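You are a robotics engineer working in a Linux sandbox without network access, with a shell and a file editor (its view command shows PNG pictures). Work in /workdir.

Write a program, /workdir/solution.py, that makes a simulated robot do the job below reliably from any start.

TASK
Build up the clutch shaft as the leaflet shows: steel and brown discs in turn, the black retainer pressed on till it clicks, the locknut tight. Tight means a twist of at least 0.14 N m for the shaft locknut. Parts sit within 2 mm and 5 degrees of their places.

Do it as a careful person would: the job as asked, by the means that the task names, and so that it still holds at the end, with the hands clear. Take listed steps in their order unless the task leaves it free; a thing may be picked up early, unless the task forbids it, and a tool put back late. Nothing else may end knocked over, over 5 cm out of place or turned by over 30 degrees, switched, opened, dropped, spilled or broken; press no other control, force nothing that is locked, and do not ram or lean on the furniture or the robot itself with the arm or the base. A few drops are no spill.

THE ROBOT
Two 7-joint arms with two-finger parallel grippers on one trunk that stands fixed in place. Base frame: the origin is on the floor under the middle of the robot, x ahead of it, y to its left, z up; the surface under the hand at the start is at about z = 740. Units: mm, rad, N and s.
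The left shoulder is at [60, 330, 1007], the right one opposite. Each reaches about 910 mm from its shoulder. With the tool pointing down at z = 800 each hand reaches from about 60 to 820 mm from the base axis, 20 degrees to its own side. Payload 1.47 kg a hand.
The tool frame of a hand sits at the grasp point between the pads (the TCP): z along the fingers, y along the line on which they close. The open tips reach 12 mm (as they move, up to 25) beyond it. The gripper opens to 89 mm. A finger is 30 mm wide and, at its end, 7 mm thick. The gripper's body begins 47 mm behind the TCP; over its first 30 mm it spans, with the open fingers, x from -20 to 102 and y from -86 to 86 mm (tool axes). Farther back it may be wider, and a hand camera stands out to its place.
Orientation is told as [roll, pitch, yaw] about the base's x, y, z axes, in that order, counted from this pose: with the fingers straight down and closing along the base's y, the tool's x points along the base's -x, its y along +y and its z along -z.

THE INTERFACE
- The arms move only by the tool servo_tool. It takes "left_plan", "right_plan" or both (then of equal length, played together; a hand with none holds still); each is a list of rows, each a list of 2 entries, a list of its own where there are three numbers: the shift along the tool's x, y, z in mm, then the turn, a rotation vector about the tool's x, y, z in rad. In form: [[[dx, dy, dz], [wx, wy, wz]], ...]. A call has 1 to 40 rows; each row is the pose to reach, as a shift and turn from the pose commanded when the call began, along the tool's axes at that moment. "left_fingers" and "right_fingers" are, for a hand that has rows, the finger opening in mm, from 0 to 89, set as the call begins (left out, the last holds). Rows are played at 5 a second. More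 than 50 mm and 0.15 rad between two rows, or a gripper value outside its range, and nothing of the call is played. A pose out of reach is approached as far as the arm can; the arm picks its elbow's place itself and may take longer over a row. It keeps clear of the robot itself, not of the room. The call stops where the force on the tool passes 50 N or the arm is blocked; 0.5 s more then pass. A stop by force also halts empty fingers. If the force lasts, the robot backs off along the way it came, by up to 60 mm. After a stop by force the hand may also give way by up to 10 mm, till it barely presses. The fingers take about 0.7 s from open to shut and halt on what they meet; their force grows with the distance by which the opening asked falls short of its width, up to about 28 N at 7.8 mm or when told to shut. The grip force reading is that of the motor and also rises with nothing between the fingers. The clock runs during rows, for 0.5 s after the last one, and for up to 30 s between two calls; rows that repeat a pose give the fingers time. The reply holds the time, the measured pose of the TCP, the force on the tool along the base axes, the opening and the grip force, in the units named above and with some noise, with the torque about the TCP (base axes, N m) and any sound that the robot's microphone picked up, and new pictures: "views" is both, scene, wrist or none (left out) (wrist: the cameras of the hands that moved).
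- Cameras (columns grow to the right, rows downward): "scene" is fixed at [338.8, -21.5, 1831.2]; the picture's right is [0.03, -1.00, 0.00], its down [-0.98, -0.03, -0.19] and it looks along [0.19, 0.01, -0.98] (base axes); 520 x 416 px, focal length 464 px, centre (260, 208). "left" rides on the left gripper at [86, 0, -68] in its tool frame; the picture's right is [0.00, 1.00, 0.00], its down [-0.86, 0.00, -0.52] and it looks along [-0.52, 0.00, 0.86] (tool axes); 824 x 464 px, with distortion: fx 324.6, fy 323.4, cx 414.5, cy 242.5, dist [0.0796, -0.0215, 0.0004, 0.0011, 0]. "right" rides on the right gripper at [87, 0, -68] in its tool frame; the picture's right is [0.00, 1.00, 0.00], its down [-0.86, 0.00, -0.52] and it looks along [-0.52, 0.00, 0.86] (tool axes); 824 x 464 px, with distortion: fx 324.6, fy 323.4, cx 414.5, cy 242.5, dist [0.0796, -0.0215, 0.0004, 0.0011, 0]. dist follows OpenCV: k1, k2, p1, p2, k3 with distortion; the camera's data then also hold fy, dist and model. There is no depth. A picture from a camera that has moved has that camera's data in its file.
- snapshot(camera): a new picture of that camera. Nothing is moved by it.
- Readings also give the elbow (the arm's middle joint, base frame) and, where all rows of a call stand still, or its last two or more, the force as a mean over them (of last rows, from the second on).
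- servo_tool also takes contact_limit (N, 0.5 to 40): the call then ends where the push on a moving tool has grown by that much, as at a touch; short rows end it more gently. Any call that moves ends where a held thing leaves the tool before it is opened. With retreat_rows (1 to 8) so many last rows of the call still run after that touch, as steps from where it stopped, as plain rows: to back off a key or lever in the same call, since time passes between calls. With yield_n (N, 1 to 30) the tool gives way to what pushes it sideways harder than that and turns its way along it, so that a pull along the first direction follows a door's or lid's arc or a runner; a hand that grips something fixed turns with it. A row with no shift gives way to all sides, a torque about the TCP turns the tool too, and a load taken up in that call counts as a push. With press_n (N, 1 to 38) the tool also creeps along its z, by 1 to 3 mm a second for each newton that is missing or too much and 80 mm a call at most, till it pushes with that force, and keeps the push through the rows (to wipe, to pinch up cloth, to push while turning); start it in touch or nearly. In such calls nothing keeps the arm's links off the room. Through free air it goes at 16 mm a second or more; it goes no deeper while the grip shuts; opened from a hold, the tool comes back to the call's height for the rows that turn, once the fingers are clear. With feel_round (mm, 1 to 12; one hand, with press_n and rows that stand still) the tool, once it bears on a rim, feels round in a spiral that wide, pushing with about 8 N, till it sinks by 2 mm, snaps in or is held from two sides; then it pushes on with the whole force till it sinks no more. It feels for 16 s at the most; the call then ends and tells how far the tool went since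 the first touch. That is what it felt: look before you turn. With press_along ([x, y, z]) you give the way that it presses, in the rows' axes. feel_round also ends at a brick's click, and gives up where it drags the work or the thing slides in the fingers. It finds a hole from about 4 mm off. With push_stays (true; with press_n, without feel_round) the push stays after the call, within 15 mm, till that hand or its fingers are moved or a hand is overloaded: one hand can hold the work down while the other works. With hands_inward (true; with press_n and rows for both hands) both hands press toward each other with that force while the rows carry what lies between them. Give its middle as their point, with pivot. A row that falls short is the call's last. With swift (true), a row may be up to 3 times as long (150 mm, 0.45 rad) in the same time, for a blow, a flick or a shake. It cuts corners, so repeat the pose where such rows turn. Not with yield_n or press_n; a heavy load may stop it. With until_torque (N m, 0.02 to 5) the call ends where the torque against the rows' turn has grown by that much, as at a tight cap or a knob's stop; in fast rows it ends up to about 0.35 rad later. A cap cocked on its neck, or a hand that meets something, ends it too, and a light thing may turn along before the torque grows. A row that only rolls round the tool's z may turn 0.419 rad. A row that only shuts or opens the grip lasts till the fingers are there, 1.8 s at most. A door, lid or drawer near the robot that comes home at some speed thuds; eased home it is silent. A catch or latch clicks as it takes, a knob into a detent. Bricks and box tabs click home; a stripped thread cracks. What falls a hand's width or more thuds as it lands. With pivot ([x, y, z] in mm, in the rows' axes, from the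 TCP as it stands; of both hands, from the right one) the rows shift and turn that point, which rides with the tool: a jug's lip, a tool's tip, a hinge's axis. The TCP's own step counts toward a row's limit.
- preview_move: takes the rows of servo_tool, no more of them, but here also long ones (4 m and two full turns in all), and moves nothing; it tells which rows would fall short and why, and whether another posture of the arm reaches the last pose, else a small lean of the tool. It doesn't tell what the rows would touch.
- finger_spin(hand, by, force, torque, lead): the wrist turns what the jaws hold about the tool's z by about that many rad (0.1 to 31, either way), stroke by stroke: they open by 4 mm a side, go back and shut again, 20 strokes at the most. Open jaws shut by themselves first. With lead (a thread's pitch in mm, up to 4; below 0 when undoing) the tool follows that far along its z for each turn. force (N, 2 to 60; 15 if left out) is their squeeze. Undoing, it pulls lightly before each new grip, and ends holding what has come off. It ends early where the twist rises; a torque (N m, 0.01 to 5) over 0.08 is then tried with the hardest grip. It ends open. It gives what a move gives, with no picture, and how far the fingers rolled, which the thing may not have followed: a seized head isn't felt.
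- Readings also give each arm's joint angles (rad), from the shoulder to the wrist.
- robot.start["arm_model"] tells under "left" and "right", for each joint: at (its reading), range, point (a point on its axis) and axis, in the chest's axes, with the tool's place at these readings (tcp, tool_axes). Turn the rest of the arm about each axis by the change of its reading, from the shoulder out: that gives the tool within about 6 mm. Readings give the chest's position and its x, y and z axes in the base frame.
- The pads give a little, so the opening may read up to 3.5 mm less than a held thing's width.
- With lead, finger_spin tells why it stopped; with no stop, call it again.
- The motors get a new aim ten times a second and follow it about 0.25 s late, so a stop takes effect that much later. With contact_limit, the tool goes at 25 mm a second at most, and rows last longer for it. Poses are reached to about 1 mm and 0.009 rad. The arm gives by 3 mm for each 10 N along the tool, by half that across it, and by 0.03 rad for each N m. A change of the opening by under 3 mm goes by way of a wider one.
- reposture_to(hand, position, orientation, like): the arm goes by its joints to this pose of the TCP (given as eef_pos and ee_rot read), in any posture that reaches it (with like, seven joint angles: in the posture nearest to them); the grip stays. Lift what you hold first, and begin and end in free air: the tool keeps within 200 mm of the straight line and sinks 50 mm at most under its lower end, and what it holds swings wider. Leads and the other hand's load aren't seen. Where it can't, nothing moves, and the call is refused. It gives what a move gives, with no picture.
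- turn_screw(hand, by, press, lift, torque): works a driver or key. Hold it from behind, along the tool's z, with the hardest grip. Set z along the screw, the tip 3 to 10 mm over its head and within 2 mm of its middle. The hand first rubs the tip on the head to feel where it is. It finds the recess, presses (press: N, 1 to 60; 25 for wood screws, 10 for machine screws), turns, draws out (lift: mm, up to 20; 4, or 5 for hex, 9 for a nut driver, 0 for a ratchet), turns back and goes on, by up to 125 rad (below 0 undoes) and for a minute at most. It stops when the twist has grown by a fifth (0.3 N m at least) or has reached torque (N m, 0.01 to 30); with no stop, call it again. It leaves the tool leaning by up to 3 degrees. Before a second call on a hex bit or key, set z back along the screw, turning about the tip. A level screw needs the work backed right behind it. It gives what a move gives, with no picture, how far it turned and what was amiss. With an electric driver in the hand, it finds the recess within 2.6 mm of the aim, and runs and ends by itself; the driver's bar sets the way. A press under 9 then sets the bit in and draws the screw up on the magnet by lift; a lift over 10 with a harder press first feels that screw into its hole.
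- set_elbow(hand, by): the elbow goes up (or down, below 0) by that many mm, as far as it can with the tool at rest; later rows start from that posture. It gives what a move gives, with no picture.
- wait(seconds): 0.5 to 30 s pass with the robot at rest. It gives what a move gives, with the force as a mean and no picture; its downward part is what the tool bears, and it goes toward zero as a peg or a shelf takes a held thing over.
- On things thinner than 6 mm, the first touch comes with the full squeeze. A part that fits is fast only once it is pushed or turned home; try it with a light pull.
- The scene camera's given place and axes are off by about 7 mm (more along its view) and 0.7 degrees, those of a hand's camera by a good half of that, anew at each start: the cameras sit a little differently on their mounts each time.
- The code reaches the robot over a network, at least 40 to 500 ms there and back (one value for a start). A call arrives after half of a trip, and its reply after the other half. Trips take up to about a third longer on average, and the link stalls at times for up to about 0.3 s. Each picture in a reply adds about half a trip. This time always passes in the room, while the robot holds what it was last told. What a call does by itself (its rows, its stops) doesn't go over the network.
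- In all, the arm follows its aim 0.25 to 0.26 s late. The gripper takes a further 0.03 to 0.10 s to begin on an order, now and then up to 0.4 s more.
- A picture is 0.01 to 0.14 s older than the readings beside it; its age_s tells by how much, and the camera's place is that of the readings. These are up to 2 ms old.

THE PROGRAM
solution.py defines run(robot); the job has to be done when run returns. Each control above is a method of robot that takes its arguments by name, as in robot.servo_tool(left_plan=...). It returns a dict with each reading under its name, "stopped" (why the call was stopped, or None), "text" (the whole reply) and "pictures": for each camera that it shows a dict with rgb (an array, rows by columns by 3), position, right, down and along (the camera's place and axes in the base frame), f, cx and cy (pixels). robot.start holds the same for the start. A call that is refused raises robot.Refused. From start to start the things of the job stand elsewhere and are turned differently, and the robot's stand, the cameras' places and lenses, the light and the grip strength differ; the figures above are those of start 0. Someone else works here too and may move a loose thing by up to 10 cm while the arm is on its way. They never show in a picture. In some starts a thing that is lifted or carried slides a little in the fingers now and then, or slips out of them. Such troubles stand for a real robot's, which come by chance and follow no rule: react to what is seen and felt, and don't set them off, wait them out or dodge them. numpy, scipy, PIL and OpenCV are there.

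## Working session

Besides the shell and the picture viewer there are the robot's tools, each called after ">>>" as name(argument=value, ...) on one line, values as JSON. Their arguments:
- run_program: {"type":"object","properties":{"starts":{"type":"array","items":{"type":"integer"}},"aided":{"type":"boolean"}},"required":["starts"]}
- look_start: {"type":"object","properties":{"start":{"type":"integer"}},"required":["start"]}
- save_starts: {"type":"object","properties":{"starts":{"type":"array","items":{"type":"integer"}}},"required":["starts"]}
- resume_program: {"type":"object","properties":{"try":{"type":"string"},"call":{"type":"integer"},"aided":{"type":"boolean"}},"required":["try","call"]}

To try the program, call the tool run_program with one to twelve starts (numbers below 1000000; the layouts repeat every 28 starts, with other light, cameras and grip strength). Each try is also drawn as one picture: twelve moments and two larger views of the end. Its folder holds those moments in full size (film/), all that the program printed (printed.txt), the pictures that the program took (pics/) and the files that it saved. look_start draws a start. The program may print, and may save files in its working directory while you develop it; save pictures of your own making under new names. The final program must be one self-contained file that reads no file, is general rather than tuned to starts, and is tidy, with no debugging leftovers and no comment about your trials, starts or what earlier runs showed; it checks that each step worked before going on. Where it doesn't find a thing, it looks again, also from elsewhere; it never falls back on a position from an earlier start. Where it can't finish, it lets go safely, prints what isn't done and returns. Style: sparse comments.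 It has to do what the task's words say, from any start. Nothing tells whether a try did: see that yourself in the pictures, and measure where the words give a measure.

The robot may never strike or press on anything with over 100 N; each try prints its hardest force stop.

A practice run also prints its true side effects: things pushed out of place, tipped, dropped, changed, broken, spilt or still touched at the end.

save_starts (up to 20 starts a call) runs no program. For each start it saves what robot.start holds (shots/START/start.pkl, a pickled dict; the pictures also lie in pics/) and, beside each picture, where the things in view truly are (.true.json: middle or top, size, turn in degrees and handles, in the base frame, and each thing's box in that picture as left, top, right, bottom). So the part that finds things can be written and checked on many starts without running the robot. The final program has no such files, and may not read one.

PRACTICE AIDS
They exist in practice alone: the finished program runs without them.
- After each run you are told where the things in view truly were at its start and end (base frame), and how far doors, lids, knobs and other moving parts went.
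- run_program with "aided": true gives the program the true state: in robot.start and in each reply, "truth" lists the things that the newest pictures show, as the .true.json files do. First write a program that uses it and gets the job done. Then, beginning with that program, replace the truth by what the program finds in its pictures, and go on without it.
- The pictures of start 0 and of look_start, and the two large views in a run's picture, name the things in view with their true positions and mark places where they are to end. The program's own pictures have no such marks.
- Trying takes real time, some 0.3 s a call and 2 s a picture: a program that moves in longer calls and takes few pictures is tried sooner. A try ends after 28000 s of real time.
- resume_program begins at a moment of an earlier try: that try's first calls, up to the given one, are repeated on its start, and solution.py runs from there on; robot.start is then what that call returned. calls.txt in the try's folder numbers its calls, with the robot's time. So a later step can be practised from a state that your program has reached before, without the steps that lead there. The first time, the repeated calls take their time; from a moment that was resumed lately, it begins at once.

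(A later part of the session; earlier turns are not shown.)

View /workdir/runs/044_start188/film.png

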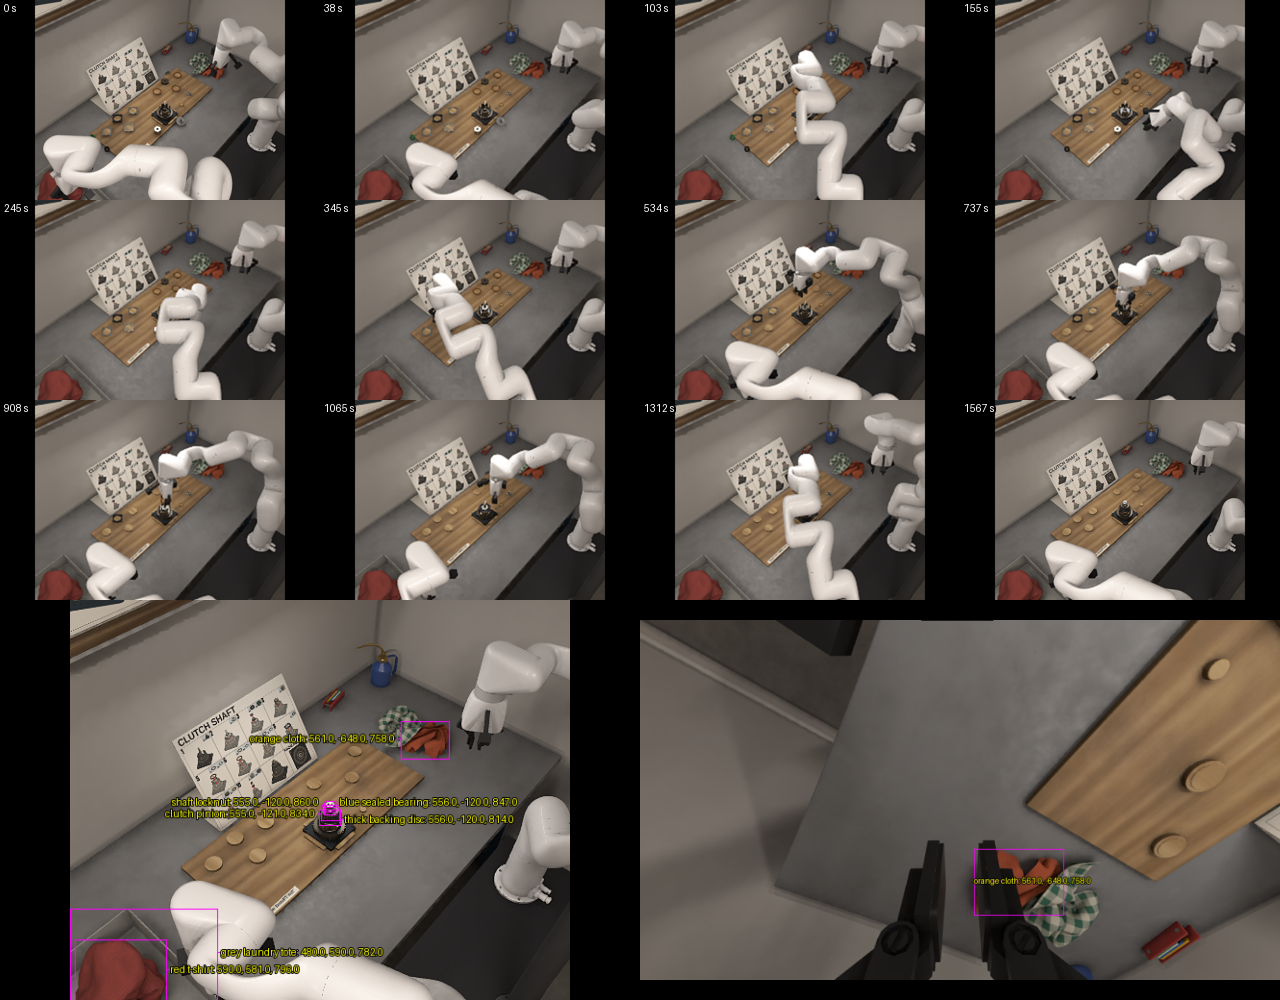

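View /workdir/runs/044_start189/film.png

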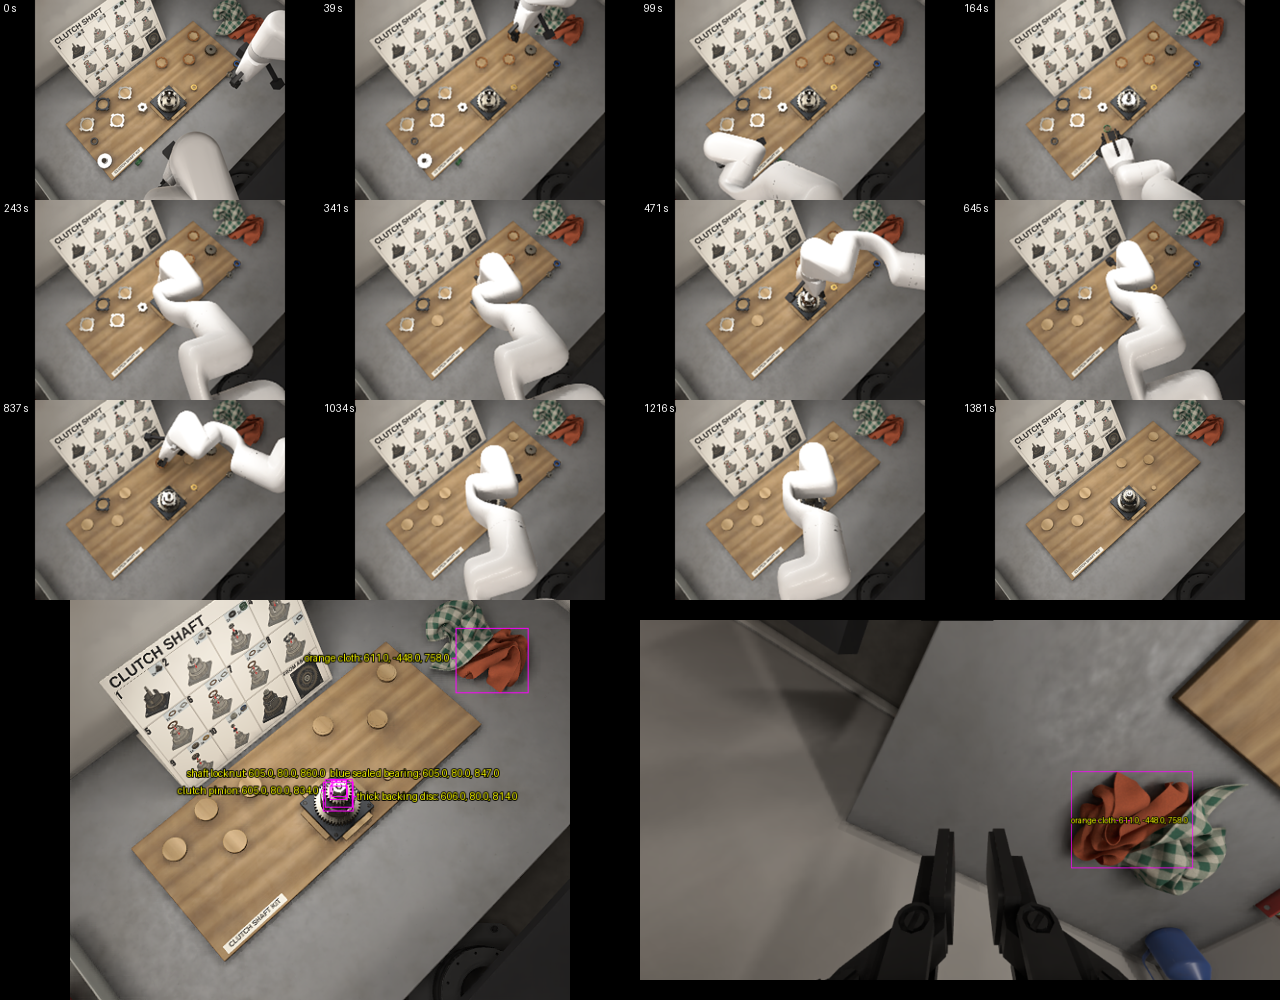

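View /workdir/runs/044_start190/film.png

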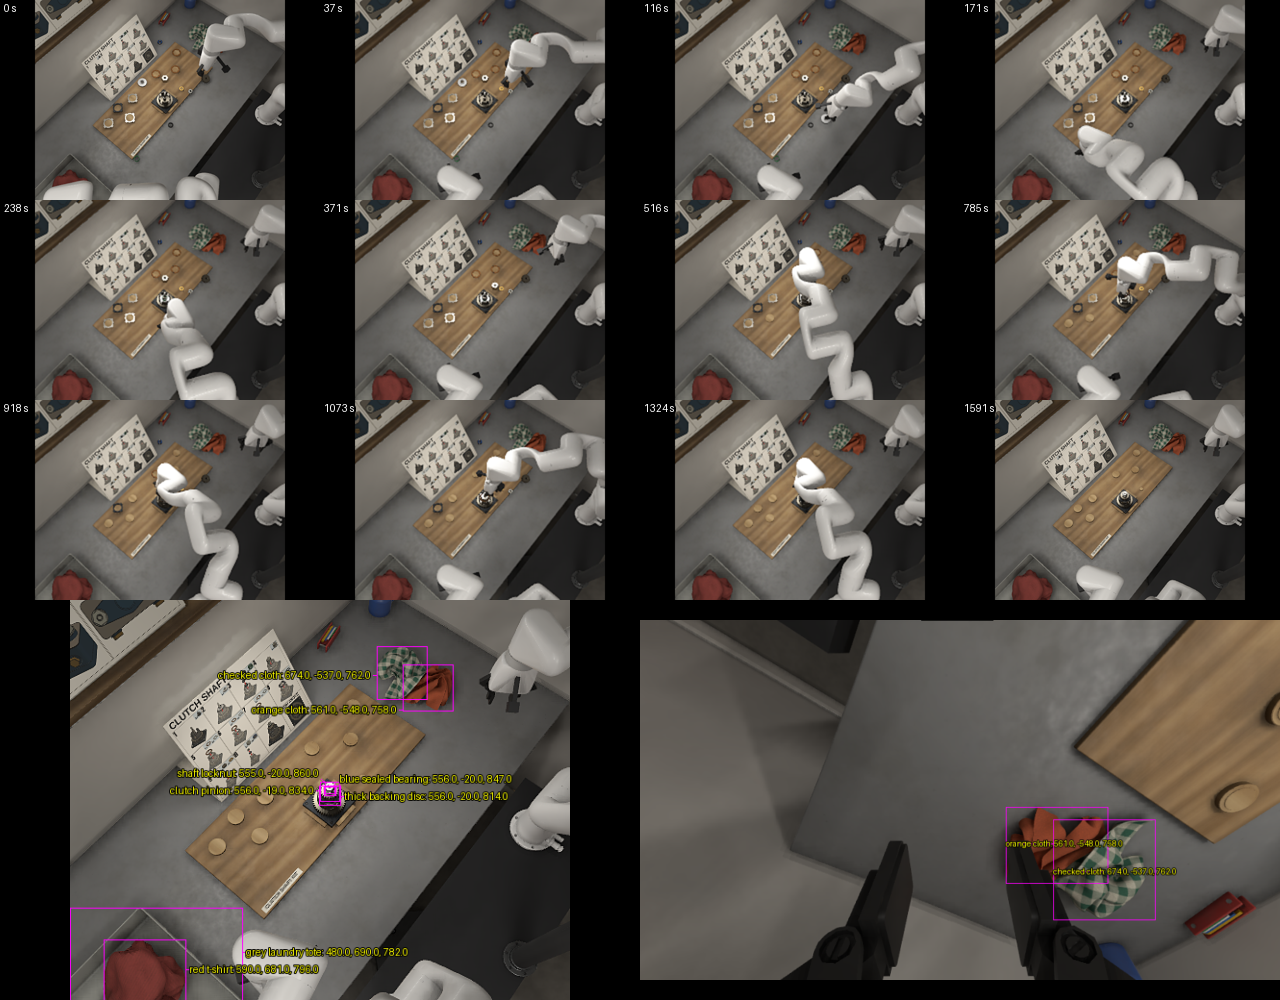

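View /workdir/runs/044_start195/film.png

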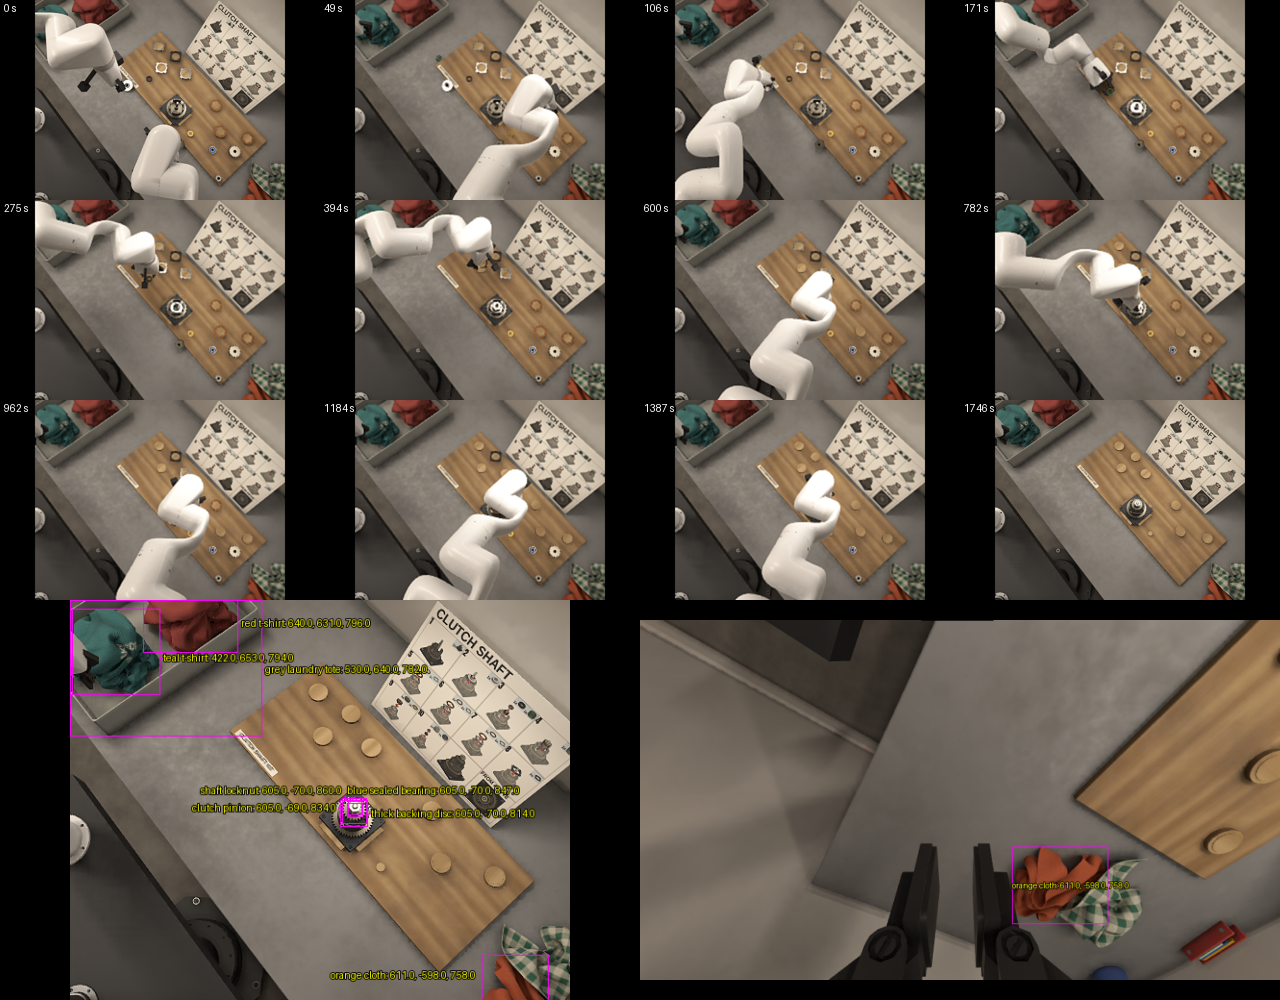

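```bash
cd /workdir; for s in 203 204 205 207 209 211 214 218 222 223; do echo -n "$s:$((s%28)) "; done; echo; for s in 119 120 121 122 123 125 126 128 129 130 131 135 136 137 138 140 169 170 171 172 173 174 180 183 188 189 190 195; do echo $((s%28)); done | sort -n | uniq | tr '\n' ' '
```

```text
203:7 204:8 205:9 207:11 209:13 211:15 214:18 218:22 222:26 223:27 
0 1 2 3 4 5 6 7 8 9 10 11 12 13 14 15 16 17 18 19 20 21 22 23 24 25 26 27 
```

>>> run_program(starts=[211,218,222,223])

```text
start 211: the program ran to its end; ended at 1506 s after 914 calls; force stops 0; side effects: none; picture: runs/045_start211/film.png
truly, at the start (base frame, mm): clutch piston middle [439.0, 192.0, 751.0], turned 108.0 degrees; green return spring middle [558.0, 220.0, 759.0], turned -143.0 degrees; splined hub middle [789.0, -358.0, 762.0], turned -116.0 degrees; lugged steel disc middle [710.0, 85.0, 762.0], turned -90.0 degrees; brown sintered disc middle [710.0, -125.0, 762.0], turned -90.0 degrees; lugged steel disc middle [640.0, 185.0, 762.0], turned -90.0 degrees; brown sintered disc middle [640.0, -225.0, 762.0], turned -90.0 degrees; lugged steel disc middle [710.0, 285.0, 762.0], turned -90.0 degrees; brown sintered disc middle [710.0, -325.0, 762.0], turned -90.0 degrees; thick backing disc middle [733.0, 185.0, 765.0], turned -90.0 degrees; brass thrust washer middle [530.0, -145.0, 762.0], turned -90.0 degrees; clutch pinion middle [447.0, -256.0, 748.0], turned -113.0 degrees; blue sealed bearing middle [623.0, -155.0, 757.0], turned 132.0 degrees; black spring retainer middle [894.0, 235.0, 744.0], turned -75.0 degrees; shaft locknut middle [479.0, -344.0, 759.0], turned -180.0 degrees; clutch basket middle [555.0, -20.0, 811.0], turned -90.0 degrees
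truly, at the end (base frame, mm): splined hub middle [556.0, -20.0, 809.0], turned -32.0 degrees; lugged steel disc middle [556.0, -20.0, 806.0], turned -91.0 degrees; brown sintered disc middle [556.0, -20.0, 809.0], turned -89.0 degrees; lugged steel disc middle [556.0, -20.0, 800.0], turned -91.0 degrees; lugged steel disc middle [556.0, -20.0, 794.0], turned -90.0 degrees; thick backing disc middle [556.0, -20.0, 814.0], turned -90.0 degrees; brass thrust washer middle [555.0, -20.0, 825.0], turned -87.0 degrees; clutch pinion middle [556.0, -19.0, 834.0], turned -107.0 degrees; blue sealed bearing middle [555.0, -19.0, 847.0], turned 172.0 degrees; shaft locknut middle [555.0, -20.0, 860.0], turned -149.0 degrees; teal t-shirt middle [372.0, 703.0, 794.0], its own corners (two of the hem, then the upper outer ends) [[432.0, 709.0, 746.0], [421.0, 735.0, 745.0], [453.0, 703.0, 758.0], [411.0, 798.0, 783.0]], the middle of its top edge [353.0, 752.0, 848.0], 10% lying open; orange cloth middle [561.0, -548.0, 758.0], its own corners [[546.0, -565.0, 741.0], [500.0, -489.0, 741.0], [581.0, -458.0, 741.0], [600.0, -623.0, 741.0]], 26% lying open; grey laundry tote middle [480.0, 690.0, 782.0], turned -180.0 degrees; red t-shirt middle [590.0, 681.0, 796.0], its own corners (two of the hem, then the upper outer ends) [[650.0, 618.0, 745.0], [644.0, 666.0, 746.0], [593.0, 800.0, 745.0], [685.0, 681.0, 745.0]], the middle of its top edge [584.0, 749.0, 817.0], 12% lying open; checked cloth middle [674.0, -537.0, 762.0], its own corners [[727.0, -575.0, 742.0], [708.0, -467.0, 748.0], [653.0, -410.0, 755.0], [653.0, -618.0, 741.0]], 29% lying open
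The clutch shaft is built up and the locknut is tight.

start 218: the program ran to its end; ended at 1556 s after 939 calls; force stops 0; side effects: none; picture: runs/045_start218/film.png
truly, at the start (base frame, mm): clutch piston middle [736.0, -29.0, 763.0], turned -4.0 degrees; green return spring middle [459.0, 330.0, 747.0], turned -42.0 degrees; splined hub middle [645.0, -131.0, 766.0], turned 103.0 degrees; lugged steel disc middle [710.0, 85.0, 762.0], turned -90.0 degrees; brown sintered disc middle [710.0, -125.0, 762.0], turned -90.0 degrees; lugged steel disc middle [640.0, 185.0, 762.0], turned -90.0 degrees; brown sintered disc middle [640.0, -225.0, 762.0], turned -90.0 degrees; lugged steel disc middle [710.0, 285.0, 762.0], turned -90.0 degrees; brown sintered disc middle [710.0, -325.0, 762.0], turned -90.0 degrees; thick backing disc middle [733.0, 185.0, 765.0], turned -90.0 degrees; brass thrust washer middle [530.0, -145.0, 762.0], turned -90.0 degrees; clutch pinion middle [461.0, -294.0, 756.0], turned 160.0 degrees; blue sealed bearing middle [850.0, -328.0, 745.0], turned 25.0 degrees; black spring retainer middle [440.0, 66.0, 744.0], turned -64.0 degrees; shaft locknut middle [479.0, -166.0, 759.0], turned -135.0 degrees; clutch basket middle [555.0, -20.0, 811.0], turned -90.0 degrees
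truly, at the end (base frame, mm): splined hub middle [556.0, -20.0, 809.0], turned 149.0 degrees; lugged steel disc middle [556.0, -20.0, 806.0], turned -90.0 degrees; lugged steel disc middle [556.0, -20.0, 794.0], turned -90.0 degrees; lugged steel disc middle [556.0, -20.0, 800.0], turned -90.0 degrees; thick backing disc middle [555.0, -20.0, 814.0], turned -90.0 degrees; clutch pinion middle [556.0, -20.0, 834.0], turned 168.0 degrees; blue sealed bearing middle [555.0, -21.0, 847.0], turned 24.0 degrees; shaft locknut middle [555.0, -20.0, 860.0], turned -151.0 degrees; orange cloth middle [561.0, -548.0, 758.0], its own corners [[545.0, -566.0, 741.0], [500.0, -489.0, 741.0], [580.0, -458.0, 741.0], [600.0, -623.0, 741.0]], 26% lying open; grey laundry tote middle [480.0, 690.0, 782.0], turned 180.0 degrees; checked cloth middle [674.0, -537.0, 762.0], its own corners [[727.0, -575.0, 742.0], [708.0, -467.0, 748.0], [653.0, -410.0, 755.0], [652.0, -618.0, 741.0]], 29% lying open
Trying again: the hub is not where it was.
Trying again: the backing disc slipped from the fingers.
The clutch shaft is built up and the locknut is tight.

start 222: the program ran to its end; ended at 1746 s after 945 calls; force stops 0; side effects: none; picture: runs/045_start222/film.png
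truly, at the start (base frame, mm): clutch piston middle [444.0, -7.0, 751.0], turned 7.0 degrees; green return spring middle [558.0, 415.0, 747.0], turned -116.0 degrees; splined hub middle [615.0, -67.0, 766.0], turned -102.0 degrees; lugged steel disc middle [710.0, 135.0, 762.0], turned -90.0 degrees; brown sintered disc middle [710.0, -75.0, 762.0], turned -90.0 degrees; lugged steel disc middle [640.0, 235.0, 762.0], turned -90.0 degrees; brown sintered disc middle [640.0, -175.0, 762.0], turned -90.0 degrees; lugged steel disc middle [710.0, 335.0, 762.0], turned -90.0 degrees; brown sintered disc middle [710.0, -275.0, 762.0], turned -90.0 degrees; thick backing disc middle [733.0, 235.0, 765.0], turned -90.0 degrees; brass thrust washer middle [530.0, -95.0, 762.0], turned -90.0 degrees; clutch pinion middle [787.0, -282.0, 756.0], turned -140.0 degrees; blue sealed bearing middle [585.0, -276.0, 757.0], turned -40.0 degrees; black spring retainer middle [860.0, 326.0, 744.0], turned 97.0 degrees; shaft locknut middle [534.0, -377.0, 747.0], turned -33.0 degrees; clutch basket middle [555.0, 30.0, 811.0], turned -90.0 degrees
truly, at the end (base frame, mm): splined hub middle [556.0, 30.0, 809.0], turned -91.0 degrees; lugged steel disc middle [556.0, 30.0, 806.0], turned 0.0 degrees; lugged steel disc middle [556.0, 30.0, 794.0], turned -89.0 degrees; lugged steel disc middle [555.0, 30.0, 800.0], turned -90.0 degrees; thick backing disc middle [556.0, 30.0, 814.0], turned -90.0 degrees; clutch pinion middle [555.0, 30.0, 834.0], turned -90.0 degrees; blue sealed bearing middle [556.0, 30.0, 847.0], turned -7.0 degrees; shaft locknut middle [555.0, 30.0, 860.0], turned 31.0 degrees; orange cloth middle [561.0, -498.0, 758.0], its own corners [[546.0, -515.0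, 741.0], [500.0, -439.0, 741.0], [581.0, -408.0, 741.0], [600.0, -573.0, 741.0]], 26% lying open; grey laundry tote middle [480.0, 740.0, 782.0], turned -180.0 degrees; checked cloth middle [674.0, -487.0, 762.0], its own corners [[727.0, -525.0, 742.0], [708.0, -417.0, 748.0], [653.0, -360.0, 755.0], [653.0, -568.0, 741.0]], 29% lying open
Trying again: the steel disc slipped from the fingers.
Trying again: the steel disc slipped from the fingers.
The clutch shaft is built up and the locknut is tight.

start 223: the program ran to its end; ended at 1681 s after 985 calls; force stops 0; side effects: none; picture: runs/045_start223/film.png
truly, at the start (base frame, mm): clutch piston middle [507.0, 172.0, 758.0], turned 116.0 degrees; green return spring middle [562.0, 317.0, 754.0], turned -170.0 degrees; splined hub middle [512.0, -199.0, 762.0], turned 64.0 degrees; lugged steel disc middle [760.0, 35.0, 762.0], turned -90.0 degrees; brown sintered disc middle [760.0, -175.0, 762.0], turned -90.0 degrees; lugged steel disc middle [690.0, 135.0, 762.0], turned -90.0 degrees; brown sintered disc middle [690.0, -275.0, 762.0], turned -90.0 degrees; lugged steel disc middle [760.0, 235.0, 762.0], turned -90.0 degrees; brown sintered disc middle [760.0, -375.0, 762.0], turned -90.0 degrees; thick backing disc middle [783.0, 135.0, 765.0], turned -90.0 degrees; brass thrust washer middle [580.0, -195.0, 762.0], turned -90.0 degrees; clutch pinion middle [674.0, -378.0, 760.0], turned -40.0 degrees; blue sealed bearing middle [606.0, -311.0, 757.0], turned 0.0 degrees; black spring retainer middle [609.0, 131.0, 756.0], turned -73.0 degrees; shaft locknut middle [542.0, -413.0, 759.0], turned -30.0 degrees; clutch basket middle [605.0, -70.0, 811.0], turned -90.0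 degrees
truly, at the end (base frame, mm): thick backing disc middle [605.0, -68.0, 814.0], turned -90.0 degrees; clutch pinion middle [604.0, -69.0, 834.0], turned -9.0 degrees; blue sealed bearing middle [604.0, -68.0, 847.0], turned 9.0 degrees; shaft locknut middle [604.0, -69.0, 860.0], turned -29.0 degrees; teal t-shirt middle [422.0, 653.0, 794.0], its own corners (two of the hem, then the upper outer ends) [[482.0, 659.0, 746.0], [471.0, 685.0, 745.0], [503.0, 653.0, 758.0], [461.0, 748.0, 783.0]], the middle of its top edge [403.0, 702.0, 848.0], 10% lying open; grey laundry tote middle [530.0, 640.0, 782.0], turned -180.0 degrees; orange cloth middle [611.0, -598.0, 758.0], its own corners [[596.0, -615.0, 741.0], [550.0, -539.0, 741.0], [631.0, -508.0, 741.0], [650.0, -673.0, 741.0]], 26% lying open; red t-shirt middle [640.0, 631.0, 796.0], its own corners (two of the hem, then the upper outer ends) [[701.0, 568.0, 745.0], [694.0, 616.0, 746.0], [643.0, 750.0, 745.0], [735.0, 631.0, 745.0]], the middle of its top edge [634.0, 699.0, 817.0], 12% lying open
Trying again: the spring is not where it was.
Trying again: the spring is not on its seat.
Trying again: the locknut seems to have moved.
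Trying again: the locknut is not where it was.
The clutch shaft is built up and the locknut is tight.
```

```bash
cd /workdir; md5sum solution.py; ls runs | tail -12; for s in 211 218 222 223; do echo == $s; cat runs/045_start$s/printed.txt; done
```

```text
3212f9684f5285b798a5c29363a80b7e  solution.py
043_start173
043_start174
043_start180
043_start183
044_start188
044_start189
044_start190
044_start195
045_start211
045_start218
045_start222
045_start223
== 211
The clutch shaft is built up and the locknut is tight.
== 218
Trying again: the hub is not where it was.
Trying again: the backing disc slipped from the fingers.
The clutch shaft is built up and the locknut is tight.
== 222
Trying again: the steel disc slipped from the fingers.
Trying again: the steel disc slipped from the fingers.
The clutch shaft is built up and the locknut is tight.
== 223
Trying again: the spring is not where it was.
Trying again: the spring is not on its seat.
Trying again: the locknut seems to have moved.
Trying again: the locknut is not where it was.
The clutch shaft is built up and the locknut is tight.
```

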